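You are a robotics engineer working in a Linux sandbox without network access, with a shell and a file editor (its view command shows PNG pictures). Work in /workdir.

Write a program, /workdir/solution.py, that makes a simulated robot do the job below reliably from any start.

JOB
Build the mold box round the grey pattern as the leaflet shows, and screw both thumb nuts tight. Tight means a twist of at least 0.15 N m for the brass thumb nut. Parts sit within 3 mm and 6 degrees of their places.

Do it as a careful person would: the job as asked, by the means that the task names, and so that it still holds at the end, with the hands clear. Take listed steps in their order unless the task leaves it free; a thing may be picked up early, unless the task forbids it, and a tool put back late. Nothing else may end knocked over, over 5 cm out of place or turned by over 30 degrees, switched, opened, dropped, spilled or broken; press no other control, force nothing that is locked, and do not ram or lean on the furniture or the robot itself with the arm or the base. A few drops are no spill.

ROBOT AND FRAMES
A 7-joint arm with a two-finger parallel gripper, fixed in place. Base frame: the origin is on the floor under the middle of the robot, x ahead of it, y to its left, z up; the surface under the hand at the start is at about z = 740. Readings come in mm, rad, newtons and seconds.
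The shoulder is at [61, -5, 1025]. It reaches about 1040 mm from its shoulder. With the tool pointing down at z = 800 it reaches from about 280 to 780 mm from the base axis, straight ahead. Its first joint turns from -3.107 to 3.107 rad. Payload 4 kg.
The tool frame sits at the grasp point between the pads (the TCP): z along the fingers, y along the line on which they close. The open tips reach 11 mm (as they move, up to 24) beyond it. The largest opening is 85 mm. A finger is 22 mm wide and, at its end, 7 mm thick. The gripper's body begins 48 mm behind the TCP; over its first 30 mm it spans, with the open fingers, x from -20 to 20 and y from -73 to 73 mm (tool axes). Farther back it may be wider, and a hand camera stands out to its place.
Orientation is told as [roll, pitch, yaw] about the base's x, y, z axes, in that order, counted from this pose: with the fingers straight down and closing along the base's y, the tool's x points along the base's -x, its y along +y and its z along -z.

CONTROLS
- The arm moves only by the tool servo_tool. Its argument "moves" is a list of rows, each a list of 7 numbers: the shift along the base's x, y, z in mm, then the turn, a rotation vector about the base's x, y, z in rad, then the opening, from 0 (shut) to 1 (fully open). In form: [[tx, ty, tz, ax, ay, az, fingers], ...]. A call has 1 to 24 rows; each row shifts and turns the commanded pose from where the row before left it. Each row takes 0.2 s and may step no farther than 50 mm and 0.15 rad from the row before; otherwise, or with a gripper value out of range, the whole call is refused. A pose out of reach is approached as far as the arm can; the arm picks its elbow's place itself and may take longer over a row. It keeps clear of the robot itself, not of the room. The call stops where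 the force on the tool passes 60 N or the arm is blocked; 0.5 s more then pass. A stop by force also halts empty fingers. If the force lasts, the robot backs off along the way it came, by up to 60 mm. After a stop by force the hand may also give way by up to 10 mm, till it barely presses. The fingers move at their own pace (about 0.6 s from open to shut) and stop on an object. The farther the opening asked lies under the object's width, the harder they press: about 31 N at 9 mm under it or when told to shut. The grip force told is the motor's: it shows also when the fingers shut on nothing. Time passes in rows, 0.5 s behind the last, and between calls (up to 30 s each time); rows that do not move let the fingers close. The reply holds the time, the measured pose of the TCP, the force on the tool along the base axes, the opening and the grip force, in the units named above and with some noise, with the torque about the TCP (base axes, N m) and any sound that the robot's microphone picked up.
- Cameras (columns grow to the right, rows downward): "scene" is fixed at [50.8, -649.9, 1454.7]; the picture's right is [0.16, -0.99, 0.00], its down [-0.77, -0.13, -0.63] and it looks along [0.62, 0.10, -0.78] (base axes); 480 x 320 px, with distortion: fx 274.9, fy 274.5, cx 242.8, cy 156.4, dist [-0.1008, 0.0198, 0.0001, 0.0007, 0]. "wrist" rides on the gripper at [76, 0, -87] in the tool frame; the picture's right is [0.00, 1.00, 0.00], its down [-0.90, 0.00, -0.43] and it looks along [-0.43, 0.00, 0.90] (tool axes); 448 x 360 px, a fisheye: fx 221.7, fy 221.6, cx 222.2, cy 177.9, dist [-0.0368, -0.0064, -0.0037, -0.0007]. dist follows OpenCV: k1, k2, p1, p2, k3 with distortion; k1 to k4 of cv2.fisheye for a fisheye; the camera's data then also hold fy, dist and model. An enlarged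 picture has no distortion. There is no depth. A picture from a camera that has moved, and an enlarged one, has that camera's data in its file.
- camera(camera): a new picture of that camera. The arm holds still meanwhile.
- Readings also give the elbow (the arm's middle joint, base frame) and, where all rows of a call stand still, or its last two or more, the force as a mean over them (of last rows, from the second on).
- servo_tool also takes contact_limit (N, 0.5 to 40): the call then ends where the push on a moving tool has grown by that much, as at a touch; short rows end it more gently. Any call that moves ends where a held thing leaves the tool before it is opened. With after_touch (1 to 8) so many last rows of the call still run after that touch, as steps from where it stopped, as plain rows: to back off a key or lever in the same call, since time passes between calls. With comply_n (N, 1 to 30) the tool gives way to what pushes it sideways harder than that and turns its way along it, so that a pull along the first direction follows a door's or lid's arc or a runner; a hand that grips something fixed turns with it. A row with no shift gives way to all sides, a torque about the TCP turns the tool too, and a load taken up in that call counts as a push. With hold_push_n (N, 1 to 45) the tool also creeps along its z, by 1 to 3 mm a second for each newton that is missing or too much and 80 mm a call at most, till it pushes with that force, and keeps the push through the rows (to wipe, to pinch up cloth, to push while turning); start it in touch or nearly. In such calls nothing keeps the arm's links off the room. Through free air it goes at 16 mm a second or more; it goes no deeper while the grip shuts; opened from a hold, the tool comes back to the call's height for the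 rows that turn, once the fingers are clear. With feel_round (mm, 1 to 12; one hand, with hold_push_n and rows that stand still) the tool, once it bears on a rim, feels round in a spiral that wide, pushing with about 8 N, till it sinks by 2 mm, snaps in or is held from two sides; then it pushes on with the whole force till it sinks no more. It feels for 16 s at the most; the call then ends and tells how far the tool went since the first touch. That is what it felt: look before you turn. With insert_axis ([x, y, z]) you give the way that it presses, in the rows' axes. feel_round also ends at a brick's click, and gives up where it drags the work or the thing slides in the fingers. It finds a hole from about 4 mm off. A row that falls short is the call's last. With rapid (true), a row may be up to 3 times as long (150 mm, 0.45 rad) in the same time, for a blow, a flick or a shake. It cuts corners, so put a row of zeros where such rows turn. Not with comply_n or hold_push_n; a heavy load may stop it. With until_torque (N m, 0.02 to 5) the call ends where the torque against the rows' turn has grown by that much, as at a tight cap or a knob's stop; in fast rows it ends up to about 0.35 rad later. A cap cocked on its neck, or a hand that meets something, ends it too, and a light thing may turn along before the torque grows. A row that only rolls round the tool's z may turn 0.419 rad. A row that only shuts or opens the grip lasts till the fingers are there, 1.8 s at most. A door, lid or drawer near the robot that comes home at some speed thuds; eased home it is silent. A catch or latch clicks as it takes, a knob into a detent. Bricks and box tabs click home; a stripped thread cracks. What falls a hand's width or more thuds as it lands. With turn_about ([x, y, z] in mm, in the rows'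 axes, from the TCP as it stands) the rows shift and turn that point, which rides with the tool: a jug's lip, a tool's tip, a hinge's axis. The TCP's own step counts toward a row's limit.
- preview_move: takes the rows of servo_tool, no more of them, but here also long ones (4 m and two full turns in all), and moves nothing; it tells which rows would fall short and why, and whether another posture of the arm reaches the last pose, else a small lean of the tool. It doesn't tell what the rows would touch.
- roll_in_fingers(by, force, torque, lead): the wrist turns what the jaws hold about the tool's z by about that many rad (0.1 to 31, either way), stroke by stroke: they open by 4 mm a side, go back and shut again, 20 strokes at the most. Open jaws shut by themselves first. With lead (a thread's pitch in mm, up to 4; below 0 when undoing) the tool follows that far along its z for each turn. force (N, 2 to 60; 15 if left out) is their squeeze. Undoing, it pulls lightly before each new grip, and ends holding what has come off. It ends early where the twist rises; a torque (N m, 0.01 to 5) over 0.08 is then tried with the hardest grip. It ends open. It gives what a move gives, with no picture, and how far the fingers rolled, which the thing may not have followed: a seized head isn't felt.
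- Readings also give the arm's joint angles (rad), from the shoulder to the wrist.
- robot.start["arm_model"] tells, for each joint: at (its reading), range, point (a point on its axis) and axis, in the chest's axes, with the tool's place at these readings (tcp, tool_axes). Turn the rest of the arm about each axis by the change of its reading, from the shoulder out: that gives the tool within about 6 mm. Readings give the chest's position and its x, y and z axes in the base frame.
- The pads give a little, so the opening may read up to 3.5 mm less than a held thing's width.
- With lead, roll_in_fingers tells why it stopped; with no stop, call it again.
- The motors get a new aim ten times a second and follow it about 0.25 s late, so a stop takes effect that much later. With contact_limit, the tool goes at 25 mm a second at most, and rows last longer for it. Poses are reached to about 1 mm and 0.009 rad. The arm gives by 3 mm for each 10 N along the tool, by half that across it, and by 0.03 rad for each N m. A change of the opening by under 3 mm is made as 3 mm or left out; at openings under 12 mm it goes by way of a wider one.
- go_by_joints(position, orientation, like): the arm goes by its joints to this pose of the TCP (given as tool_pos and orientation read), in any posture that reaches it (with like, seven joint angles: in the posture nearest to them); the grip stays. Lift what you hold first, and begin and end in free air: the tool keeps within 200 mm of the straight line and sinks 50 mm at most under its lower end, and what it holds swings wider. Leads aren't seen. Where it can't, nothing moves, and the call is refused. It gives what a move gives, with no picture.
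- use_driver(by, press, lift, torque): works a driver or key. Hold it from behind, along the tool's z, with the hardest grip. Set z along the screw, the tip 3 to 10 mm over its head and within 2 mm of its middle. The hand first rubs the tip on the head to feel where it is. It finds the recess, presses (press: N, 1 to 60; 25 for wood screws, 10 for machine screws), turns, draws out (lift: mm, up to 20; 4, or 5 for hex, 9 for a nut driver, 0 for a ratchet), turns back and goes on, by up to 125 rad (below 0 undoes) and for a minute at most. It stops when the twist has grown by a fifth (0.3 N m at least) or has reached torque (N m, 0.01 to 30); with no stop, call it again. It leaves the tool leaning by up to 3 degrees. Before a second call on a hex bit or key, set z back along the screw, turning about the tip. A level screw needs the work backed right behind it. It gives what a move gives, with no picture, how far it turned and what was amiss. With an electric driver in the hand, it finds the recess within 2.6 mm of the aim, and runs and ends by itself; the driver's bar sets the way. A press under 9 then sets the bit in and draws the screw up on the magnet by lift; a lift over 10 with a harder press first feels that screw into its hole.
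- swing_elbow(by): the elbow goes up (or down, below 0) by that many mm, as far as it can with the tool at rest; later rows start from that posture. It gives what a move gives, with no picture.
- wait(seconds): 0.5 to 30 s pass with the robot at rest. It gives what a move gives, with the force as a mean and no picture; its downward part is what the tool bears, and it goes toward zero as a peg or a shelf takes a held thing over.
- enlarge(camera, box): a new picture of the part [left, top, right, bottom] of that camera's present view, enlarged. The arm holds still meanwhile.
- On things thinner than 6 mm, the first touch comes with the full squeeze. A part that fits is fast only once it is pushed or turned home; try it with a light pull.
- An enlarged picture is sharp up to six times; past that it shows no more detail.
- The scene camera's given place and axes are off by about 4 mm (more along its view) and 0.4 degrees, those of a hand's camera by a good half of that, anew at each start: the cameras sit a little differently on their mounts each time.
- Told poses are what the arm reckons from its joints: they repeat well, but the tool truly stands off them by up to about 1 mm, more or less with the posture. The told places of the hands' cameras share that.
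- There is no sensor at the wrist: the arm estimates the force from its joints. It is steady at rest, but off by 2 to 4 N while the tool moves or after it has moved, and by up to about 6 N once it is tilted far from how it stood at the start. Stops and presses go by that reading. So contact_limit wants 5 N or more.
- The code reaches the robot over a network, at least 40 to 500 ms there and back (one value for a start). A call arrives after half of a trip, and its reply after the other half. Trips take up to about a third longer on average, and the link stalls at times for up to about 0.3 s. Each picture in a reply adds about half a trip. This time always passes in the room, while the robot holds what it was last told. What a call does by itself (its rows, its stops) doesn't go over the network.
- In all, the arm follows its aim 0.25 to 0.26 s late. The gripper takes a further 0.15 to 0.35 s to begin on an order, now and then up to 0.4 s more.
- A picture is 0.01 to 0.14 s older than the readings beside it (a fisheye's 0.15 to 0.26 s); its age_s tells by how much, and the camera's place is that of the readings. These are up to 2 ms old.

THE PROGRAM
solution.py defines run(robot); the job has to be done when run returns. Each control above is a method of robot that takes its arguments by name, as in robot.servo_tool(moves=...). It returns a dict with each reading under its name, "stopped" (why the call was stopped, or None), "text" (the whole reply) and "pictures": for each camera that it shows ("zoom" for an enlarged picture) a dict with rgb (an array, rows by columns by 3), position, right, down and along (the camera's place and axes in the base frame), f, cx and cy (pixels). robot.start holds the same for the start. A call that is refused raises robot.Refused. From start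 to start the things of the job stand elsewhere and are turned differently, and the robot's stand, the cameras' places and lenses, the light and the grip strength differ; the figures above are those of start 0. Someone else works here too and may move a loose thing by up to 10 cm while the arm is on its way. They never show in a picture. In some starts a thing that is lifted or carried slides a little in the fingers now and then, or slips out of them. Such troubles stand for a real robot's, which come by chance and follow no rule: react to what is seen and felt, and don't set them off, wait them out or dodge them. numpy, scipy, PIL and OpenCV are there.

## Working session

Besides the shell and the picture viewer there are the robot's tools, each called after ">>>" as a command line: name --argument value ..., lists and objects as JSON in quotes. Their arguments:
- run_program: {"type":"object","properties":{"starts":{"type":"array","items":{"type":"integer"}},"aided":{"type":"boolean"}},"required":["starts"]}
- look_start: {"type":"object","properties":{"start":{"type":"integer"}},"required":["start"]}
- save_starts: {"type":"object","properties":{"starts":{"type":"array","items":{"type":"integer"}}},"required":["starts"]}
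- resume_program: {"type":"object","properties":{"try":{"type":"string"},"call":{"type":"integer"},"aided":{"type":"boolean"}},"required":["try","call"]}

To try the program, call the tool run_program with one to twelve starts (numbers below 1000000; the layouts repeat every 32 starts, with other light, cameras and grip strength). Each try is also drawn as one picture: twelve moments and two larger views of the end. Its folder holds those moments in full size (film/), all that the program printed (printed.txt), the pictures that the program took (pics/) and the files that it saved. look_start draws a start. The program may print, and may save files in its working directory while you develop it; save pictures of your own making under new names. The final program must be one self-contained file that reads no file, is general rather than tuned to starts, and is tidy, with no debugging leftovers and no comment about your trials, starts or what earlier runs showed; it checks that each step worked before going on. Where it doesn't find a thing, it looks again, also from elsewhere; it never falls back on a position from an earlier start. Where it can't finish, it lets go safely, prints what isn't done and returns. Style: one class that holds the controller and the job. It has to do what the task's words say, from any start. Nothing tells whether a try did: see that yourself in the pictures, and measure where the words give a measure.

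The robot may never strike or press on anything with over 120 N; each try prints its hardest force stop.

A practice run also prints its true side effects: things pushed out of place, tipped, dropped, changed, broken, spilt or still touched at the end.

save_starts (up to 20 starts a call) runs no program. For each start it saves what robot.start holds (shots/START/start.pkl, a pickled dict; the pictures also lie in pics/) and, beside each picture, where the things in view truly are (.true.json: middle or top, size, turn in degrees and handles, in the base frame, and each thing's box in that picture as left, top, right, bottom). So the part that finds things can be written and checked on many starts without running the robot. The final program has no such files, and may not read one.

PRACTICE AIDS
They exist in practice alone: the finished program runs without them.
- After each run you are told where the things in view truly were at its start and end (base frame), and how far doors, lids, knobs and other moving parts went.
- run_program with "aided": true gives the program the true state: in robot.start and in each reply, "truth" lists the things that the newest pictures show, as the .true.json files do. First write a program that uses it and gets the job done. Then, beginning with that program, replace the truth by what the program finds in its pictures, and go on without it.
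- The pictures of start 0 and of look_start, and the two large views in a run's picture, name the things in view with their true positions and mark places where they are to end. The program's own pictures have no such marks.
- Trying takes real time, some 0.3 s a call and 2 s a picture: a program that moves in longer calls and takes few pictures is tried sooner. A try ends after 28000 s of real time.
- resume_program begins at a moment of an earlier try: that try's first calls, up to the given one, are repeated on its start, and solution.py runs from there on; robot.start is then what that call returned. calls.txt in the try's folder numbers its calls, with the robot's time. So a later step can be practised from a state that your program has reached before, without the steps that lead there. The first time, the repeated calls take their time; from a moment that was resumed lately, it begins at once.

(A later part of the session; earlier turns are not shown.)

View /workdir/runs/017_start6/film.png

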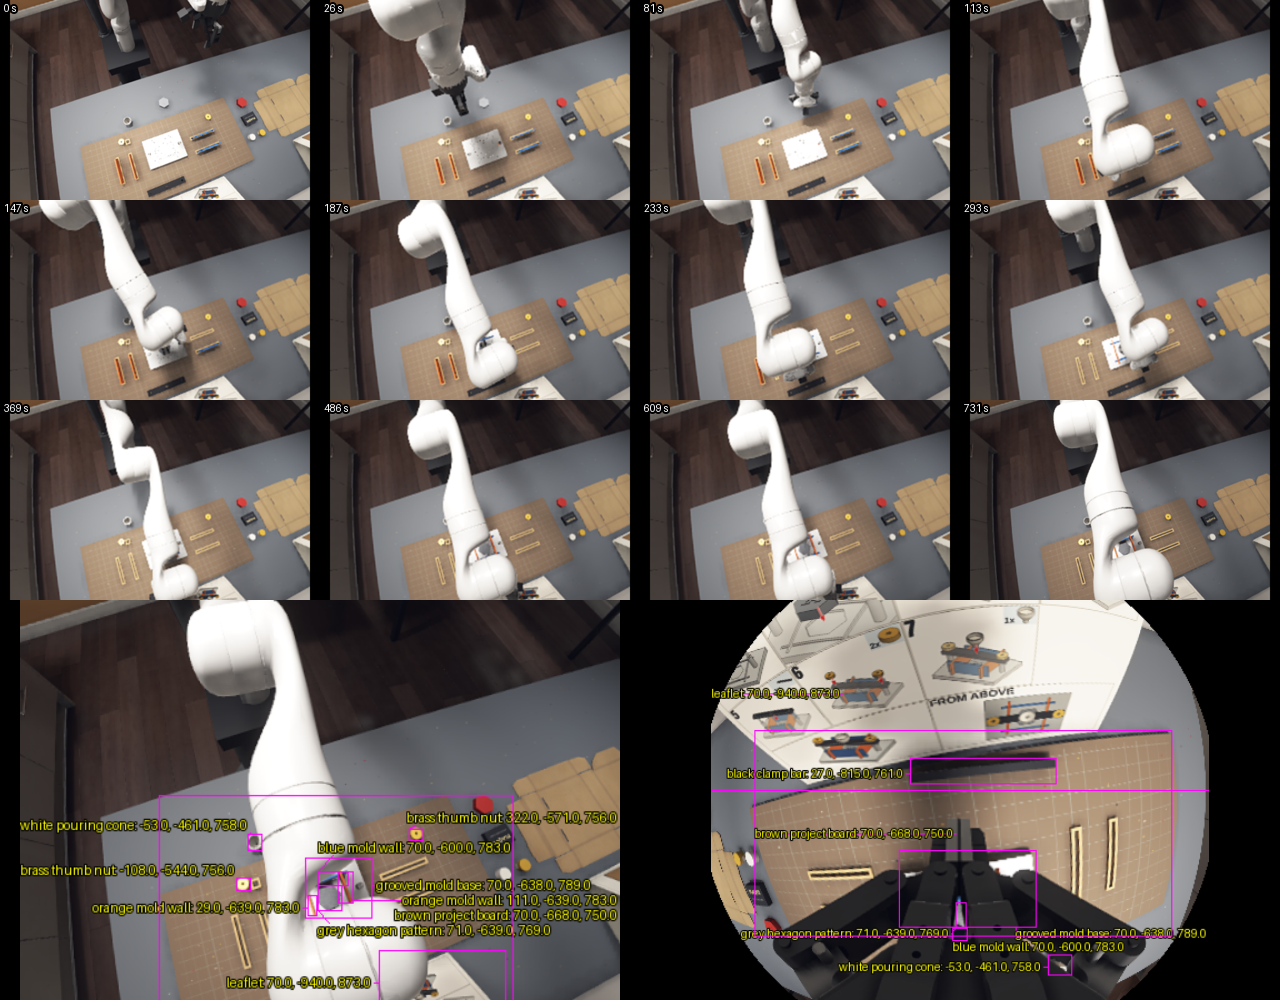

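```bash
cd /workdir; wc -l parts/*.py; cat parts/00_head.py parts/05_tools.py parts/07_shapes.py
```

```text
   82 parts/00_head.py
   62 parts/05_tools.py
  114 parts/07_shapes.py
  200 parts/10_motion.py
  288 parts/20_see.py
  288 parts/30_find.py
  266 parts/40_grip.py
   89 parts/45_insert.py
  122 parts/50_job.py
 1511 total
"""Builds the mold box of the leaflet: pattern, blue walls, orange walls, clamp bar, thumb nuts, pouring cone.

Things are found by fitting their known shapes to the edges in the hand camera's pictures.
Lengths are in mm and angles in rad; a pose is a 4 x 4 matrix in the robot's base frame.
"""
from collections import Counter
from functools import partial
from itertools import product

import cv2
import numpy as np
from scipy.spatial import ConvexHull
from scipy.spatial.transform import Rotation

TURN = 2 * np.pi
UP = np.array([0.0, 0.0, 1.0])
DOWN = np.diag([-1.0, 1.0, -1.0])      # the tool's axes at orientation [0, 0, 0]

TABLE = 740.0                          # the table's height, until it has been felt
BOARD = 9.0                            # the project board's thickness
STUD = 72.0                            # the studs' distance from the base's middle
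SHARP = 0.8                            # faces whose normals agree less than this meet in a visible edge
THREAD = 6.6                           # how far a nut screws down from where it first rests on its stud
TRIES = 20                             # steps spent on one item of the job before giving up
TWIST = 0.25                           # N m to which the nuts are tightened

# The logarithms of red over green and of green over blue.
COLOURS = {"grey": (0.01, 0.01), "black": (-0.01, -0.12), "brown": (0.15, 0.15), "wood": (0.09, 0.27),
           "blue": (-0.53, -0.43), "orange": (0.55, 0.58), "brass": (0.17, 0.65)}

# The parts in the leaflet's order.
#   seats: x, y, z and heading of the part's middle, from the middle of the base's top
#   entry: how far over its seat it first meets anything
#   free: how far over its seat it may seem to stand when it is let go
#   width, waist: its size along its y, by which it is put in, and the point that is then between the fingers
#   depths, asides: how far the fingertips may go past that point and stand beside it, the best first
#   across: the turn that takes its y to a second line by which it can be gripped, and its size along that
#   lies: the directions in it that may point up when it is not upright, and how many turns it then needs
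WALL = dict(free=9, width=5, waist=(24, 0, 14), across=((TURN / 4, 0, 0), 44),
            lies={(1, 0, 0): 1, (0, 1, 0): 2, (0, 0, -1): 2})
PARTS = {
    "pattern": dict(seats=[(0, 0, 5.2, 0)], entry=4, free=9, width=48.5, waist=(0, 0, 2.5),
                    depths=(4.5, 2.5, 0.5, -0.5), asides=(0,), across=((0, 0, TURN / 4), 56),
                    lies={(0, 1, 0): 1, (0, 0, -1): 2}),
    "blue wall": dict(WALL, seats=[(0, y, 18, 0) for y in (38, -38)], entry=4, depths=(10, 6), asides=(0, 12, -12)),
    "orange wall": dict(WALL, seats=[(x, 0, 18, TURN / 4) for x in (41, -41)], entry=44, depths=(6, 4), asides=(0,)),
    "bar": dict(seats=[(0, 0, 45.4, 0)], entry=23.6, free=6, width=24, waist=(0, 0, 0),
                depths=(3.5, 2.5, 1.5, 0.5, -0.5, -1.5), asides=(0, 18, -18, 36, -36), lies={}),
    "nut": dict(seats=[(x, 0, 57.4 + THREAD, 0) for x in (STUD, -STUD)], entry=7, free=3, width=28,
                waist=(0, 0, 2.5), depths=(6, 4, 2), asides=(0,), lies={(0, 1, 0): 1, (0, 0, -1): 2}),
    "cone": dict(seats=[(0, 0, 57.2, 0)], entry=12, free=6, width=36, waist=(0, 0, 13), depths=(7, 5, 3),
                 asides=(0,), lies={(0, 0.91, 0.42): 1, (0, 1, 0): 1.2, (0, 0, -1): 2}),
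}


class MoldBoxBuilder:
    def __init__(self, robot):
        self.robot = robot
        self.take(robot.start)
        self.aim = self.at                 # the commanded pose
        self.opening = min(1.0, self.width / 85.0)
        arm = robot.start["arm_model"]
        joints = np.array(arm["point"])
        self.shoulder = np.array(robot.start["chest position"]) + [*joints[0, :2], joints[1, 2]]
        self.arm_length = np.linalg.norm(joints[3] - joints[1]) + np.linalg.norm(joints[5] - joints[3])
        self.hand_length = np.linalg.norm(arm["tcp"] - joints[5])
        self.lens = np.linalg.inv(self.at) @ self.told(robot.start["pictures"]["wrist"])
        self.mount = np.zeros(6)           # how the hand's camera sits off its told place
        self.cast = np.zeros(2)            # its colour cast
        self.hands, self.ups = {}, {}
        self.shapes = self.make_shapes()
        self.table = TABLE
        self.board = self.base = None
        self.fixtures = []                 # name and pose of the racks and the holder
        self.loose = {name: [] for name in PARTS}    # the poses at which parts seem to lie, the likeliest first
        self.built = {}                    # (name, seat number): the part's pose on the base
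        self.astray = set()                # the kinds of which one may lie any way up
        self.balky = set()                 # the kinds of which one did not sit when it had been put in
        self.held = None                   # name and pose in the tool's frame
        self.gripped = 0.0                 # the opening at which the fingers closed on it
        self.tight = set()                 # the seat numbers of the nuts that are tight
        self.calibrated = False
    # ------------------------------------------------------------------ geometry

    @staticmethod
    def unit(vector):
        return vector / np.maximum(np.linalg.norm(vector, axis=-1, keepdims=True), 1e-12)

    @staticmethod
    def turn(vector):
        return cv2.Rodrigues(np.array(vector, float))[0]

    @staticmethod
    def between(start, end):
        """The least turn that takes one direction to another."""
        return Rotation.align_vectors(end, start)[0].as_matrix()

    @staticmethod
    def pose(point, axes=np.eye(3)):
        pose = np.eye(4)
        pose[:3, :3], pose[:3, 3] = axes, point
        return pose

    @staticmethod
    def carried(pose, points):
        return points @ pose[:3, :3].T + pose[:3, 3]

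    @staticmethod
    def ring(count, phase=0.0):
        angles = phase + np.arange(count) * TURN / count
        return np.c_[np.cos(angles), np.sin(angles), np.zeros(count)]

    @staticmethod
    def apart(a, b):
        """The distance and the angle between two poses."""
        cosine = (np.trace(a[:3, :3].T @ b[:3, :3]) - 1) / 2
        return np.linalg.norm(a[:3, 3] - b[:3, 3]), np.arccos(np.clip(cosine, -1, 1))

    def shifted(self, pose, shift):
        return self.pose(pose[:3, 3] + shift, pose[:3, :3])

    def nudge(self, change):
        return self.pose(change[:3], self.turn(change[3:]))

    def told(self, picture):
        """A camera's pose as the robot tells it."""
        axes = np.array([picture["right"], picture["down"], picture["along"]], float).T
        return self.pose(picture["position"], Rotation.from_matrix(axes).as_matrix())

    @staticmethod
    def project(view, points):
        """The pixels at which a view shows the points."""
        x, y, z = ((points - view["eye"][:3, 3]) @ view["eye"][:3, :3]).T
        k = view.get("dist", np.zeros(5))
        if view.get("model") == "fisheye":
            radius = np.hypot(x, y) + 1e-9
            angle = np.arctan2(radius, z)
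            scale = angle * np.polyval([k[3], k[2], k[1], k[0], 1], angle ** 2) / radius
        else:
            scale = 1 / np.maximum(z, 1e-3)
            square = np.minimum((x * x + y * y) * scale ** 2, 4)
            scale = scale * (1 + k[0] * square + k[1] * square ** 2)
        return np.c_[view["cx"] + view["f"] * x * scale, view["cy"] + view.get("fy", view["f"]) * y * scale]


    # ------------------------------------------------------------------ shapes

    def prism(self, polygon, heights, scales=(1, 1), spacing=3.0, axes=np.eye(3), centre=(0, 0, 0), rims=(0, 1, 2)):
        """A body's edges (point, direction, the two faces' normals), skin (point, normal) and hull (planes)."""
        flat = np.array(polygon, float)[:, :2]
        loops = [np.c_[flat * scale, np.full(len(flat), z)] @ axes.T + centre for z, scale in zip(heights, scales)]
        sides = [self.unit(np.cross(np.roll(low, -1, 0) - low, high - low)) for low, high in zip(loops, loops[1:])]
        faces = [np.tile(-axes[:, 2], (len(flat), 1)), *sides, np.tile(axes[:, 2], (len(flat), 1))]
        lines = [line for low, high, side in zip(loops, loops[1:], sides)
                 for line in zip(low, high, side, np.roll(side, 1, 0))]
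        lines += [line for k, loop in enumerate(loops) if k in rims
                  for line in zip(loop, np.roll(loop, -1, 0), faces[k], faces[k + 1])]
        edges, skin = [], []
        for a, b, n, m in lines:
            count = max(1, round(np.linalg.norm(b - a) / spacing))
            for point in a + (b - a) * (np.arange(count)[:, None] + 0.5) / count:
                edges.append((point, self.unit(b - a), n, m))
                if n @ m < SHARP:
                    skin += [(point - 1.6 * self.unit(q - p * (p @ q)), p) for p, q in ((n, m), (m, n))]
        corners = np.concatenate(loops)
        planes = np.unique(ConvexHull(corners).equations.round(6), axis=0)
        return dict(edges=np.array(edges), skin=np.array(skin), hulls=[planes], corners=corners)

    def block(self, length, width, *heights, **options):
        outline = np.array([[1, 1], [-1, 1], [-1, -1], [1, -1]]) * [length / 2, width / 2]
        return self.prism(outline, heights, **options)

    def disc(self, radius, *heights, **options):
        return self.prism(self.ring(32 if radius > 10 else 16) * radius, heights, **options)

    @staticmethod
    def mouth(body, end=1):
        """The upper (end 1) or lower (end -1) rim of a body, as the mouth of a hole."""
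        edges = body["edges"][(end * body["edges"][:, 2:, 2] > 0.9).any(1)]
        edges[:, 2:, :2] *= -1
        return dict(edges=edges, skin=body["skin"][:0], hulls=[], corners=body["corners"][:0])

    @staticmethod
    def joined(*pieces, **facts):
        shape = {key: np.concatenate([piece[key] for piece in pieces]) for key in ("edges", "skin", "corners")}
        shape["hulls"] = [hull for piece in pieces for hull in piece["hulls"]]
        shape["radius"] = np.linalg.norm(shape["corners"], axis=1).max()
        return dict(shape, **facts)

    def wall(self, length, thickness, slot, sign, colour):
        """A wall along x with two slots, open upward (sign 1) or downward (sign -1)."""
        half, end = 21.85, length / 2 - slot - 3.15
        outline = [(-length / 2, half), (-length / 2, -half), (length / 2, -half), (length / 2, half)]
        for x in (slot, -slot):
            side = [(4.65, half), (3.15, half - 1.5), (3.15, -0.7)]
            outline += [(x + u, z) for u, z in side] + [(x - u, z) for u, z in side[::-1]]
        body = self.prism(outline, (-thickness / 2, thickness / 2), spacing=2, axes=self.turn([sign * TURN / 4, 0, 0]))
        filling = [self.block(length, thickness, *sorted((-half * sign, -0.7 * sign))),
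                   self.block(2 * slot - 6.3, thickness, -half, half)]
        filling += [self.block(end, thickness, -half, half, centre=(x * (length - end) / 2, 0, 0)) for x in (-1, 1)]
        return self.joined(dict(body, hulls=self.joined(*filling)["hulls"]), colour=colour, folds=2)

    def bar(self):
        """The clamp bar; its end holes can be seen through."""
        holes = [self.disc(radius, -5, 5, centre=(x, 0, 0)) for x, radius in ((-STUD, 3.55), (0, 6.6), (STUD, 3.55))]
        filling = [self.block(170, 8.3, -5, 5, centre=(0, y, 0)) for y in (-7.7, 7.7)]
        filling += [self.block(length, 23.7, -5, 5, centre=(x, 0, 0))
                    for x, length in ((-80.3, 9.4), (0, 136.8), (80.3, 9.4))]
        body = dict(self.block(170, 23.7, -5, 5, spacing=4), hulls=self.joined(*filling)["hulls"])
        return self.joined(body, *map(self.mouth, holes), self.mouth(holes[0], -1), self.mouth(holes[2], -1),
                           colour="black", folds=2)

    def make_shapes(self):
        """The things of the job, each about its middle; the base and the board about the middle of their tops."""
        hollows = [self.block(113.4, 6.3, -4, 0, centre=(0, y, 0), spacing=7) for y in (-38, 38)]
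        hollows += [self.block(6.3, 107.4, -4, 0, centre=(x, 0, 0), spacing=7) for x in (-41, 41)]
        hollows += [self.prism(self.ring(6) * 29.04, (-4, 0), spacing=6)]
        studs = [self.disc(*size, centre=(x, 0, 0), rims=[1], spacing=6)
                 for x in (-STUD, STUD) for size in ((7, 0, 40.4), (3, 40.4, 63.5))]
        return {
            "board": self.joined(self.block(760, 330, -BOARD, 0, spacing=12, rims=[1]), colour="brown", folds=2),
            "base": self.joined(self.block(176, 128, -16, 0, rims=[1]), *studs, *map(self.mouth, hollows),
                                colour=None, folds=2),
            "pattern": self.joined(self.prism(self.ring(6) * 27.9, (-8, 8.3), (1, 0.99)), colour="grey", folds=6),
            "blue wall": self.wall(112, 4.55, 41.1, 1, "blue"),
            "orange wall": self.wall(105.7, 4.75, 38, -1, "orange"),
            "bar": self.bar(),
            "nut": self.joined(self.disc(14.1, -2, 7), self.disc(7.5, -7, -2, rims=[0]),
                               self.mouth(self.disc(3.4, -7, 7)), colour="brass", folds=0),
            "cone": self.joined(self.disc(18, -6, 8, 18, scales=(0.5, 1, 1)), self.disc(6, -17, -6, rims=[0]),
                                self.mouth(self.disc(16, 0, 18)), colour="grey", folds=0),
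            "leaflet": self.joined(self.block(900, 40, 0, 400, spacing=60, axes=self.turn([-0.5, 0, 0]))),
            "rack": self.joined(self.block(120, 14, -3, 3), colour="wood", folds=2),
            "holder": self.joined(self.block(24, 24, -5, 5), self.mouth(self.block(13, 13, 0, 5)),
                                  colour="wood", folds=4),
        }

    @staticmethod
    def tip(width):
        """How far the fingers reach beyond the TCP at an opening."""
        return np.sqrt(57 ** 2 - (width / 2 - 6) ** 2) - 32.6

    def hand(self, width):
        """The gripper's shape at an opening, in the tool's frame; its last hull is the camera."""
        width = round(width)
        if width not in self.hands:
            y, z, pieces = width / 2, self.tip(width), []
            for side in (1, -1):
                axes = np.array([[0, 0, side], [side, 0, 0], [0, 1, 0]])
                for half, outline in ((11, [(y, z), (y, z - 38), (y + 15, z - 38), (y + 8, z - 19), (y + 7.5, z)]),
                                      (14, [(y + 3, z - 38), (y + 3, z - 52), (y + 33, z - 58), (y + 33, z - 47),
                                            (y + 15, z - 38)]),
                                      (20, [(y + 2, z - 41), (2, -83), (45, -90), (y + 33, z - 58)])):
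                    pieces.append(self.prism(outline, (-half, half), axes=axes, spacing=3 if half < 12 else 6))
            pieces += [self.block(62, 90, -150, -72, spacing=9), self.disc(50, -330, -130, spacing=25),
                       self.block(70, 60, -135, -78, centre=(66, 0, 0), spacing=9)]
            self.hands[width] = self.joined(*pieces)
        return self.hands[width]
```

```bash
cd /workdir; cat parts/10_motion.py parts/20_see.py
```

```text
    # ------------------------------------------------------------------ the arm

    def take(self, reply):
        """Notes the readings of a reply."""
        self.reply = reply
        self.at = self.pose(reply["tool_pos"], Rotation.from_euler("xyz", reply["orientation"]).as_matrix() @ DOWN)
        self.width = reply["grip_width"]
        return reply

    def attitude(self, tool):
        """A tool pose's lean (a rotation vector) and its heading about the vertical."""
        axis = np.cross(-UP, tool[:3, 2])
        lean = axis / max(np.linalg.norm(axis), 1e-9) * np.arccos(np.clip(-tool[2, 2], -1, 1))
        level = self.turn(-lean) @ tool[:3, :3] @ DOWN
        return lean, np.arctan2(level[1, 0], level[0, 0])

    def bearing(self, tool):
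        """The direction in which the wrist lies from the shoulder."""
        wrist = tool[:3, 3] - self.hand_length * tool[:3, 2] - self.shoulder
        return np.arctan2(wrist[1], wrist[0])

    def roll(self, tool):
        """The last joint's place in its travel, 0 to 2 pi; at both ends the camera is on the robot's side."""
        return (self.attitude(tool)[1] - self.bearing(tool)) % TURN

    def stretch(self, tool):
        """How far the wrist is from the shoulder, less the arm's length."""
        return np.linalg.norm(tool[:3, 3] - self.hand_length * tool[:3, 2] - self.shoulder) - self.arm_length

    def upright(self, point, roll):
        """The tool pointing down at a point."""
        tool = self.pose(point, DOWN)
        return self.pose(point, self.turn(UP * (self.bearing(tool) + roll)) @ DOWN)

    def within_reach(self, tool, spare=12.0):
        """The pose, leaning outward just enough for the arm to reach it."""
        out = self.unit(np.cross(tool[:3, 3] - self.shoulder, UP))
        for angle in np.arange(0, 0.9, 0.004):
            leaning = self.pose(tool[:3, 3], self.turn(out * angle) @ tool[:3, :3])
            if self.stretch(leaning) <= -spare:
                break
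        return leaning

    def leaflet(self):
        """The pose of the leaflet, which leans back behind the board; its y points away from the robot."""
        away = self.board[:3, 1] * np.sign(self.board[:3, 1] @ (self.board[:3, 3] - self.shoulder))
        return self.pose(self.board[:3, 3] + away * 200, np.c_[np.cross(away, UP), away, UP])

    def off_the_leaflet(self, tool):
        """The pose, drawn toward the robot just enough to keep the hand well clear of the leaflet."""
        if self.board is None:
            return tool
        _, y, z = self.carried(np.linalg.inv(self.leaflet()) @ tool, self.hand(85)["corners"]).T
        return self.shifted(tool, -self.leaflet()[:3, 1] * max(0.0, (y - 0.5 * z).max() + 35))

    def rows(self, path):
        """The rows that take the tool from the first pose through the others."""
        turns = [Rotation.from_matrix(b[:3, :3] @ a[:3, :3].T).as_rotvec() for a, b in zip(path, path[1:])]
        return [[float(v) for v in (*(b - a)[:3, 3], *turn, self.opening)] for a, b, turn in zip(path, path[1:], turns)]

    def follow(self, path, rest=0, **options):
        """Runs the tool through the poses, one to a row. Tells whether it got to the end."""
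        path = list(path) + [path[-1]] * rest
        for first in range(0, len(path), 24):
            part = path[first:first + 24]
            rows = self.rows([self.aim] + part)
            start, self.aim = self.aim, part[-1]
            reply = self.take(self.robot.servo_tool(moves=rows, **options))
            stop = reply["stopped"] or ""
            if "row's line" in stop:
                way = self.unit(self.aim[:3, 3] - start[:3, 3])
                self.aim = self.shifted(start, way * (way @ (self.at[:3, 3] - start[:3, 3])))
            elif stop or "out of reach" in reply["text"]:
                self.aim = self.at
            else:
                continue
            return False
        return True

    def line(self, goal, step=40.0, swing=0.13, start=None):
        """Poses on the straight way to the goal."""
        start = self.aim if start is None else start
        shift = goal[:3, 3] - start[:3, 3]
        turn = Rotation.from_matrix(goal[:3, :3] @ start[:3, :3].T).as_rotvec()
        count = int(max(np.linalg.norm(shift) / step, np.linalg.norm(turn) / swing)) + 1
        return [self.pose(start[:3, 3] + shift * s, self.turn(turn * s) @ start[:3, :3])
                for s in np.arange(1, count + 1) / count]

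    def route(self, start, goal, height, step=40.0, swing=0.13):
        """Poses on the way up to a height, across and down; the wrist turns within its travel."""
        (lean0, yaw0), (lean1, _) = self.attitude(start), self.attitude(goal)
        roll = self.roll(start)
        if start is self.aim:
            roll += TURN * np.round((self.reply["joint angles"][6] + np.pi - roll) / TURN)
        yaw1 = yaw0 + self.roll(goal) - roll + self.bearing(goal) - self.bearing(start)
        a, b = (np.r_[tool[:2, 3], max(tool[2, 3], height)] for tool in (start, goal))
        across = [self.within_reach(self.pose(a + (b - a) * s, self.turn(lean0 + (lean1 - lean0) * s)
                                              @ self.turn(UP * (yaw0 + (yaw1 - yaw0) * s)) @ DOWN))
                  for s in np.linspace(0, 1, 161)]
        fine = (self.line(across[0], 4, 0.015, start) + across + self.line(goal, 4, 0.015, across[-1]))
        path = [start]
        for tool, ahead in zip(fine, fine[1:]):
            gap, angle = self.apart(path[-1], ahead)
            if gap > step or angle > swing or (tool is across[0] and start[2, 3] < height - 3):
                path.append(tool)
        return path[1:] + [goal]

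    def headroom(self):
        """The height of the TCP at which the hand, with what it holds, clears everything on the table."""
        tops = [self.carried(poses[0], self.shapes[name]["corners"])[:, 2].max()
                for name, poses in self.loose.items() if poses]
        below = 0.0
        if self.held:
            below = np.linalg.norm(self.held[1][:3, 3]) + self.shapes[self.held[0]]["radius"]
            below = min(below, 55.0) if self.held[1][2, 2] < -0.95 and self.at[2, 2] < -0.95 else below
        return max(tops + [self.table + 90]) + max(below, 24.0) + 16

    def travel(self, goal, height=0.0, slack=1.0):
        """Takes the hand to a pose over everything on the table."""
        for _ in range(3):
            arrived = self.follow(self.route(self.aim, goal, max(height, self.headroom()), 30 if self.held else 44), 2)
            gap, angle = self.apart(self.at, goal)
            self.check_held()
            if not self.reply["stopped"] and gap < 2.5 * slack and angle < 0.02 * slack:
                return
            if self.reply["stopped"]:
                self.aim = self.at
                self.follow(self.line(self.within_reach(self.shifted(self.at, UP * 25))))
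            elif not arrived:
                self.straighten()
            else:
                self.aim = self.at
        raise RuntimeError("the arm did not get to where it should")

    def straighten(self):
        """Brings the elbow back over the line from the shoulder to the hand."""
        self.take(self.robot.swing_elbow(by=300))
        self.aim = self.at

    def fingers(self, width):
        """Sets the opening and lets the fingers get there."""
        self.opening = float(np.clip(width / 85.0, 0, 1))
        self.follow([self.aim], 1)

    def feel(self, shift, force=6.0, step=2.0):
        """Moves straight until something is touched. Tells whether it was."""
        return not self.follow(self.line(self.shifted(self.aim, shift), step), contact_limit=force)

    def move(self, goal, step=20.0, rest=2):
        """Moves straight to a pose through free air."""
        if not self.follow(self.line(goal, step), rest):
            self.check_held()
            raise RuntimeError("the hand was stopped on its way")
        self.check_held()

    def align(self, goal):
        """Brings the tool to a pose more finely than a single move does; each hop overcomes the dead band."""
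        aim = goal
        for _ in range(4):
            self.move(self.pose(aim[:3, 3] + UP * 2.5, self.turn(UP * 0.02) @ aim[:3, :3]), rest=0)
            self.move(aim)
            shift, turn = (goal - self.at)[:3, 3], Rotation.from_matrix(goal[:3, :3] @ self.at[:3, :3].T).as_rotvec()
            if np.linalg.norm(shift[:2]) < 0.25 and abs(turn[2]) < 0.003:
                return
            aim = self.pose(aim[:3, 3] + 0.8 * shift, self.turn(0.8 * turn) @ aim[:3, :3])

    # ------------------------------------------------------------------ the hand's camera

    def eye(self, tool, mount=None):
        """The camera's pose for a tool pose."""
        return tool @ self.lens @ self.nudge(self.mount if mount is None else mount)

    def picture(self, points, margin=12.0):
        """An enlarged picture that takes in the points, with the tool pose that it was taken from."""
        eye, fisheye = self.eye(self.at), self.robot.start["pictures"]["wrist"]
        pixels = self.project(dict(fisheye, eye=eye), points)
        rows, columns = fisheye["rgb"].shape[:2]
        low, high = pixels.min(0), pixels.max(0)
        half = np.clip((high - low).max() / 2 + margin, 37, 150)
        u, v = np.clip((low + high) / 2, half, [columns - half, rows - half])
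        view = self.robot.enlarge(camera="wrist", box=[int(u - half), int(v - half), int(u + half), int(v + half)])
        view = dict(view["pictures"]["zoom"], width=self.width, held=self.held)
        view["tool"] = self.pose(self.at[:3, 3], self.told(view)[:3, :3] @ self.lens[:3, :3].T)
        view["eye"] = self.eye(view["tool"])
        return view

    def look_at(self, point, radius, distance, roll, slant=0.3):
        """Takes a picture of what lies round a point, seen clear of the fingers at that slant to the tool."""
        height = self.headroom()
        ray = np.array([-np.sin(slant), 0, np.cos(slant)])
        tool = self.upright(point, roll)
        for angle in np.arange(0, 0.9, 0.02):
            axes = self.turn(self.unit(np.cross(point - self.shoulder, UP)) * angle) @ tool[:3, :3]
            least = (height - point[2] + axes[2] @ self.lens[:3, 3]) / max(-axes[2] @ ray, 0.3)
            goal = self.pose(point - axes @ (self.lens[:3, 3] + ray * max(distance, least)), axes)
            goal = self.off_the_leaflet(goal)
            if self.stretch(goal) < -20:
                break
        self.travel(goal, slack=8)
        return self.picture(point + radius * self.ring(8) @ axes.T, 0)

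    # ------------------------------------------------------------------ finding shapes in pictures

    def hidden(self, points, source, shape, pose, margin):
        """Which points a shape, grown by the margin, hides from a source."""
        local = (np.r_[points, [source]] - pose[:3, 3]) @ pose[:3, :3]
        hit = np.zeros(len(points), bool)
        for planes in shape["hulls"]:
            height = local @ planes[:, :3].T + planes[:, 3] - margin
            near, far = height[:-1], height[-1]
            share = near / (near - far + 1e-9)
            enter = np.where(near > 0, np.where(far > 0, 2, share), 0).max(1)
            leave = np.where((far > 0) & (near <= 0), share, 1).min(1)
            hit |= enter < leave
        return hit

    def visible(self, view, shape, pose, others=(), key="edges"):
        """The samples of a shape's edges or skin that a view can show."""
        source = view["eye"][:3, 3]
        samples = shape[key]
        ray = self.unit((source - pose[:3, 3]) @ pose[:3, :3] - samples[:, 0])
        if key == "edges":
            a, b = (samples[:, 2] * ray).sum(1), (samples[:, 3] * ray).sum(1)
            sharp = (samples[:, 2] * samples[:, 3]).sum(1) < SHARP
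            samples = samples[np.where(sharp, np.maximum(a, b) > 0.02, a * b < 0)]
        else:
            samples = samples[(samples[:, 1] * ray).sum(1) > 0.25]
        points = self.carried(pose, samples[:, 0])
        hit = self.hidden(points, source, shape, pose, -0.35)
        for other, place, margin in others:
            hit |= self.hidden(points, source, other, place, margin)
        return samples[~hit]

    def normals(self, view, pose, edges):
        """Where edge samples lie in a view, and the directions across them."""
        pixels = self.project(view, self.carried(pose, edges[:, 0]))
        along = self.unit(self.project(view, self.carried(pose, edges[:, 0] + 0.1 * edges[:, 1])) - pixels)
        return pixels, along[:, ::-1] * [-1, 1]

    @staticmethod
    def tones(view):
        """A view's picture, smoothed, as lightness and two colour differences."""
        if "tones" not in view:
            mix = np.array([[1 / 3, 1 / 3, 1 / 3], [1, -1, 0], [0, 1, -1]], np.float32)
            view["tones"] = cv2.GaussianBlur(view["rgb"].astype(np.float32) @ mix.T, (0, 0), 0.8)
        return view["tones"]

    def seek_edges(self, view, pose, edges, reach):
        """The pictured edge nearest to each sample: its pixel, the direction across it and how clear it is."""
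        pixels, across = self.normals(view, pose, edges)
        steps = np.arange(-reach - 2, reach + 2.01, 0.5)
        line = pixels[:, None] + across[:, None] * steps[:, None]
        left, centre, right = (cv2.remap(self.tones(view), (line + aside * across[:, None, ::-1] * [-1, 1]).astype(np.float32),
                                         None, cv2.INTER_CUBIC, borderMode=cv2.BORDER_REPLICATE) for aside in (-1.5, 0, 1.5))
        profile = (left + centre + right) / 3
        rise = np.linalg.norm(profile[:, 2:] - profile[:, :-2], axis=2)
        askew = (np.linalg.norm(right - left, axis=2)[:, 1:-1] / 3 / (rise + 1))[:, 1:-1]
        slope = rise / (profile[..., :1].mean(1) + 20)
        before, middle, after = slope[:, :-2], slope[:, 1:-1], slope[:, 2:]
        clear = np.clip((middle - np.percentile(slope, 15, axis=1)[:, None] - 0.004) / 0.016, 0, None)
        true = np.exp(-(askew / 0.55) ** 4) * ((middle >= before) & (middle >= after))
        merit = np.sqrt(np.minimum(clear, 6)) * true
        best = (merit * np.exp(-0.7 * (steps[2:-2] / reach) ** 2)).argmax(1)
        a, b, c, clear, true = (m[np.arange(len(edges)), best] for m in (before, middle, after, clear, true))
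        offset = steps[2:-2][best] + 0.25 * np.clip((a - c) / np.minimum(a - 2 * b + c, -1e-9), -2, 2)
        inside = ((pixels > 3) & (pixels < np.array(view["rgb"].shape[1::-1]) - 4)).all(1)
        return pixels + across * offset[:, None], across, np.minimum(clear, 1) * true * inside, inside

    @staticmethod
    def sorted_by_direction(across):
        """Each edge sample's direction, as one of eight, and a weight that lets the rare directions count."""
        bins = np.round(np.arctan2(across[:, 1], across[:, 0]) * 16 / TURN).astype(int) % 8
        weights = (np.bincount(bins)[bins] + 1).astype(np.float32) ** -0.4
        return bins, weights / weights.sum()

    def adjust(self, scenes, slack, reaches):
        """Finds the numbers x, each about within its slack, at which scenes(x) fit their pictures best.

        scenes(x) lists (view, shape, pose, what may hide it). Returns x and each scene's share of edges found."""
        x, slack = np.zeros(len(slack)), np.array(slack, float)
        for reach in reaches:
            samples = [self.visible(*scene) for scene in scenes(x)]
            if min(map(len, samples)) < 8:
                return x, np.zeros(len(samples))
            found = [self.seek_edges(view, pose, edges, reach) for (view, _, pose, _), edges in zip(scenes(x), samples)]

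            def misses(y):
                return [((self.project(view, self.carried(pose, edges[:, 0])) - hit[0]) * hit[1]).sum(1)
                        for (view, _, pose, _), edges, hit in zip(scenes(y), samples, found)]

            trust = np.concatenate([hit[2] for hit in found])
            miss = np.concatenate(misses(x))
            slopes = np.array([np.concatenate(misses(x + step)) - miss for step in np.diag(slack) * 1e-3]).T * 1e3
            change = np.zeros(len(x))
            for spread in np.geomspace(2 * reach, max(0.7, reach / 3), 6):
                weight = 0.5 * trust / (1 + ((miss + slopes @ change) / spread) ** 2) ** 2
                change = -np.linalg.solve((slopes.T * weight) @ slopes + np.eye(len(x)),
                                          (slopes.T * weight) @ miss + x / slack)
            x = x + change * slack
        scores = []
        for (view, _, pose, _), (_, across, trust, inside), miss in zip(scenes(x), found, misses(x)):
            weights = self.sorted_by_direction(across)[1]
            tolerance = max(1.2, 0.4 * self.sharpness(view, pose[:3, 3]))
            scores.append(weights @ (trust * np.exp(-(miss / tolerance) ** 2)) / max(weights @ inside, 0.6))
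        return x, np.array(scores)

    @staticmethod
    def sharpness(view, point):
        """Pixels to a mm at a point."""
        return view["f"] / np.linalg.norm(point - view["eye"][:3, 3])

    def screens(self, view, name, pose):
        """What may hide a thing in a view: the hand, what it holds, and the things round about."""
        hand = self.hand(view["width"])
        screens = [(dict(hulls=hand["hulls"][:-1]), view["tool"], 1.5)]
        if view["held"] and view["held"][0] != name:
            screens.append((self.shapes[view["held"][0]], view["tool"] @ view["held"][1], 2.0))
        for other, place in self.fixed_things() + self.rack_under(name, pose):
            distance = np.linalg.norm((place - pose)[:2, 3])
            if (other != name or distance > 20) and distance < self.shapes[other]["radius"] + self.shapes[name]["radius"] + 40:
                screens.append((self.shapes[other], place, 0.2))
        return screens

    def fit(self, views, name, pose, slack, reach=2.0, axes=None):
        """A thing's pose, refined on views from within reach mm, and how well the worst view bears it out.

        The slack is for shifts along and turns about the axes, which are the thing's own unless given."""
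        axes = pose[:3, :3] if axes is None else axes
        screens = [self.screens(view, name, pose) for view in views]

        def varied(x):
            return self.pose(pose[:3, 3] + axes @ x[:3], self.turn(axes @ x[3:6]) @ pose[:3, :3])

        def scenes(x):
            place = varied(x)
            offsets = x[6:].reshape(-1, 3) if len(views) > 1 else [0]
            return [(view, self.shapes[name], self.shifted(place, offset), screen)
                    for view, offset, screen in zip(views, offsets, screens)]

        reach = np.clip(reach * self.sharpness(views[-1], pose[:3, 3]), 3, 16)
        x, scores = self.adjust(scenes, list(slack) + [0.3] * 3 * len(views) * (len(views) > 1),
                                np.geomspace(reach, 2, 4 + (reach > 8)))
        return varied(x), min(score * min(1.0, 0.2 + 1.2 * self.coloured(*scene)) for scene, score in zip(scenes(x), scores))

    def chroma(self, view):
        """Lightness and the two colour ratios of each pixel, as logarithms, less the camera's colour cast."""
        red, green, blue = np.log(cv2.GaussianBlur(view["rgb"].astype(np.float32), (0, 0), 0.8) + 4).transpose(2, 0, 1)
        return (red + green + blue) / 3, np.dstack([red - green, green - blue]) - self.cast

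    def likeness(self, view, colour):
        """How like a colour each pixel is, 0 to 1."""
        if colour is None:
            return np.ones(view["rgb"].shape[:2])
        if colour not in view:
            light, ratios = self.chroma(view)
            hue = np.array(COLOURS[colour])
            nearest = np.clip(ratios @ hue / (hue @ hue), 0.67, 1.4)[..., None] * hue
            like = np.exp(-((ratios - nearest) ** 2).sum(2) / (0.11 + 0.1 * np.linalg.norm(hue)) ** 2)
            if colour == "black":
                like *= np.clip((4.6 - light) / 0.4, 0, 1)
            elif colour == "wood":
                like *= np.clip((light - cv2.GaussianBlur(light, (0, 0), 20)) / 0.2, 0, 1)
            elif colour == "brass":
                like = np.maximum(like, np.clip((light - 5.25) / 0.15, 0, 0.7))
            view[colour] = like
        return view[colour]

    def coloured(self, view, shape, pose, others):
        """How far a thing's visible skin has the colour that it should."""
        skin = self.carried(pose, self.visible(view, shape, pose, others, "skin")[:, 0])
        likes = self.sampled(view, self.likeness(view, shape["colour"]), skin)
        return likes.mean() if len(likes) else 0.0

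    def responses(self, view):
        """For eight directions, how clear an edge lies across it at or next to each pixel, 0 to 1."""
        tones = self.tones(view)
        detail = (tones - cv2.GaussianBlur(tones, (0, 0), 3)) / (cv2.GaussianBlur(tones[..., :1], (0, 0), 2) + 20)[..., None]
        gx, gy = (cv2.Sobel(detail, -1, *order) / 8 for order in ((1, 0), (0, 1)))
        xx, yy, xy = (cv2.GaussianBlur((a * b).sum(2), (0, 0), 0.8) for a, b in ((gx, gx), (gy, gy), (gx, gy)))
        size, angle = np.hypot(xx - yy, 2 * xy) ** 0.5, np.arctan2(2 * xy, xx - yy)
        size *= (size / (cv2.dilate(size, np.ones((5, 5))) + 1e-6))
        clear = np.clip(size / 0.025 - 0.1, 0, 1) ** 0.6
        return [cv2.dilate(clear * np.clip(4 * np.cos(angle - k * TURN / 8) - 2.6, 0, 1), np.ones((2, 2)))
                for k in range(8)]

    def overhead(self, view, middle, scale, size):
        """A view redrawn as if it looked straight down, with a point in its middle, at so many pixels to a mm."""
        eye = self.pose(view["eye"][:3, 3], np.diag([1.0, -1.0, -1.0]))
        plan = dict(eye=eye, f=scale * (eye[2, 3] - middle[2]), cx=0.0, cy=0.0)
        plan["cx"], plan["cy"] = size // 2 - self.project(plan, middle[None])[0]
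        grid = np.indices((size, size)).T.reshape(-1, 2)
        pixels = self.project(view, self.onto(plan, grid, middle[2])).astype(np.float32).reshape(size, size, 2)
        shrink = np.linalg.norm(pixels[size // 2, size // 2 + 1] - pixels[size // 2, size // 2])
        smooth = cv2.GaussianBlur(view["rgb"], (0, 0), max(0.01, 0.45 * (shrink - 1)))
        plan["rgb"] = cv2.remap(smooth, pixels, None, cv2.INTER_CUBIC, borderMode=cv2.BORDER_REPLICATE)
        plan["seen"] = ((pixels > 2) & (pixels < np.array(smooth.shape[1::-1]) - 3)).all(2)
        return plan

    @staticmethod
    def onto(view, pixels, height):
        """The points at a height that an enlarged picture shows at these pixels."""
        rays = np.c_[(pixels - [view["cx"], view["cy"]]) / view["f"], np.ones(len(pixels))] @ view["eye"][:3, :3].T
        return view["eye"][:3, 3] + rays * (height - view["eye"][2, 3]) / np.minimum(rays[:, 2:], -0.05)

    def ground(self, point):
        """The height of what lies under a point: the base, the board or the bare table."""
        if self.board is None:
            return self.table + BOARD
        x, y, _ = abs((point - self.board[:3, 3]) @ self.board[:3, :3])
        return self.base[2, 3] if self.over_base(point) else self.table + BOARD * (x < 380 and y < 165)

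    def over_base(self, point):
        x, y, _ = abs((point - self.base[:3, 3]) @ self.base[:3, :3])
        return x < 88 and y < 64

    def attitudes(self, name, thorough):
        """The ways in which a thing may lie."""
        folds = self.shapes[name]["folds"]
        if not folds:
            tilts = {"nut": range(15, 181, 15) if thorough else (25, 50, 75, 95, 180),
                     "cone": range(20, 181, 15) if thorough else (50, 68, 180)}[name]
            return [np.eye(3)] + [self.turn(axis * tilt) for tilt in np.radians(tilts)
                                  for axis in self.ring(max(1, round((26 if thorough else 18) * np.sin(tilt))))]
        count = {2: 48, 4: 10, 6: 8}[folds]
        leans = [np.zeros(3)] + (list(self.ring(8 if thorough else 4) * 0.28) if name == "pattern" else [])
        rolls = [0]
        if name in self.astray and name == "pattern":
            leans += list(self.ring(12) * TURN / 4)
        elif name in self.astray:
            rolls = np.radians(range(-120, 121, 15) if thorough else (0, 55, -55, 90, -90))
        return [self.turn(UP * k * TURN / folds / count) @ self.turn(lean) @ self.turn([roll, 0, 0])
                for lean in leans for roll in rolls for k in range(count)]

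    def match(self, view, name, attitudes, middle, within):
        """The poses near a point at which a thing's outline and colour suit a view, with their merits."""
        shape = self.shapes[name]
        scale = min(1.1 * self.sharpness(view, middle), np.clip(36 / shape["radius"], 0.6, 1.7))
        count = int(np.ceil(2 * within / np.clip(2.4 * shape["radius"], 56, 110)))
        span = 2 * int(within * scale / count) + 2
        rim = int(1.6 * shape["radius"] * scale) + 4
        plan = self.overhead(view, middle, scale, count * span + 2 * rim)
        like = self.likeness(plan, shape["colour"])
        maps = [cv2.GaussianBlur(m, (0, 0), 0.7) for m in self.responses(plan)] + [like]
        windows = np.lib.stride_tricks.sliding_window_view(np.where(plan["seen"], maps, 0.2).astype(np.float32),
                                                           (span, span), axis=(1, 2))
        found = []
        for corner in rim + span * np.indices((count, count)).T.reshape(-1, 2):
            if (like * plan["seen"])[corner[1]:corner[1] + span, corner[0]:corner[0] + span].max() < 0.4:
                continue
            centre = (corner + span // 2)[None]
            here = self.onto(plan, centre, middle[2])[0]
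            floors = {self.ground(here + aside) for aside in self.ring(4) * (span / scale / 2 + 20) * (count == 1)}
            floors = {min(floor, self.table + BOARD) for floor in floors} if name == "base" else floors
            ways = [(axes, floor - (shape["corners"] @ axes[2]).min()) for floor in floors for axes in attitudes]
            merits = []
            for axes, height in ways:
                pose = self.pose(self.onto(plan, centre, height)[0], axes)
                edges, skin = self.visible(plan, shape, pose), self.visible(plan, shape, pose, key="skin")
                pixels, across = self.normals(plan, pose, edges[::len(edges) // 120 + 1])
                bins, weights = self.sorted_by_direction(across)
                inner = self.project(plan, self.carried(pose, skin[::len(skin) // 30 + 1, 0]))
                (u, v), (i, j) = (np.clip(p.round().astype(int) - span // 2, 0, len(like) - span).T
                                  for p in (pixels, inner))
                merits.append(np.tensordot(weights, windows[bins, v, u], 1) * (0.2 + 0.8 * windows[8, j, i].mean(0)))
            merits = np.array(merits, np.float32)
            best = merits.max(0)
            for v, u in np.argwhere((best == cv2.dilate(best, np.ones((5, 5)))) & (best > 0.2)):
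                for k in np.argsort(-merits[:, v, u])[:3]:
                    point = self.onto(plan, (corner + [u, v])[None], ways[k][1])[0]
                    found.append((merits[k, v, u], self.pose(point, ways[k][0])))
        return sorted(found, key=lambda item: -item[0])

    def slack(self, name):
        """How far a thing at rest may be off a rough pose."""
        if name in ("nut", "cone", "pattern"):
            return [3, 3, 3, 0.12, 0.12, 0.08]
        return [3, 3, 3, 0.12, 0.05, 0.05] if name in self.astray else [3, 3, 0.7, 0.02, 0.01, 0.05]

    def spot(self, view, name, middle, within, thorough=False):
        """The poses, fitted to one view, at which a thing may lie near a point, with their merits, the best first."""
        tried, found = [], []
        for _, pose in self.match(view, name, self.attitudes(name, thorough), middle, within):
            if len(tried) == 14:
                break
            if self.vacant(name, pose) and sum(np.linalg.norm(pose[:3, 3] - p) < 12 for p in tried) < 3 + 7 * thorough:
                tried.append(pose[:3, 3])
                found.append(self.fit([view], name, pose, self.slack(name)))
        return sorted(found, key=lambda item: -item[1])
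```

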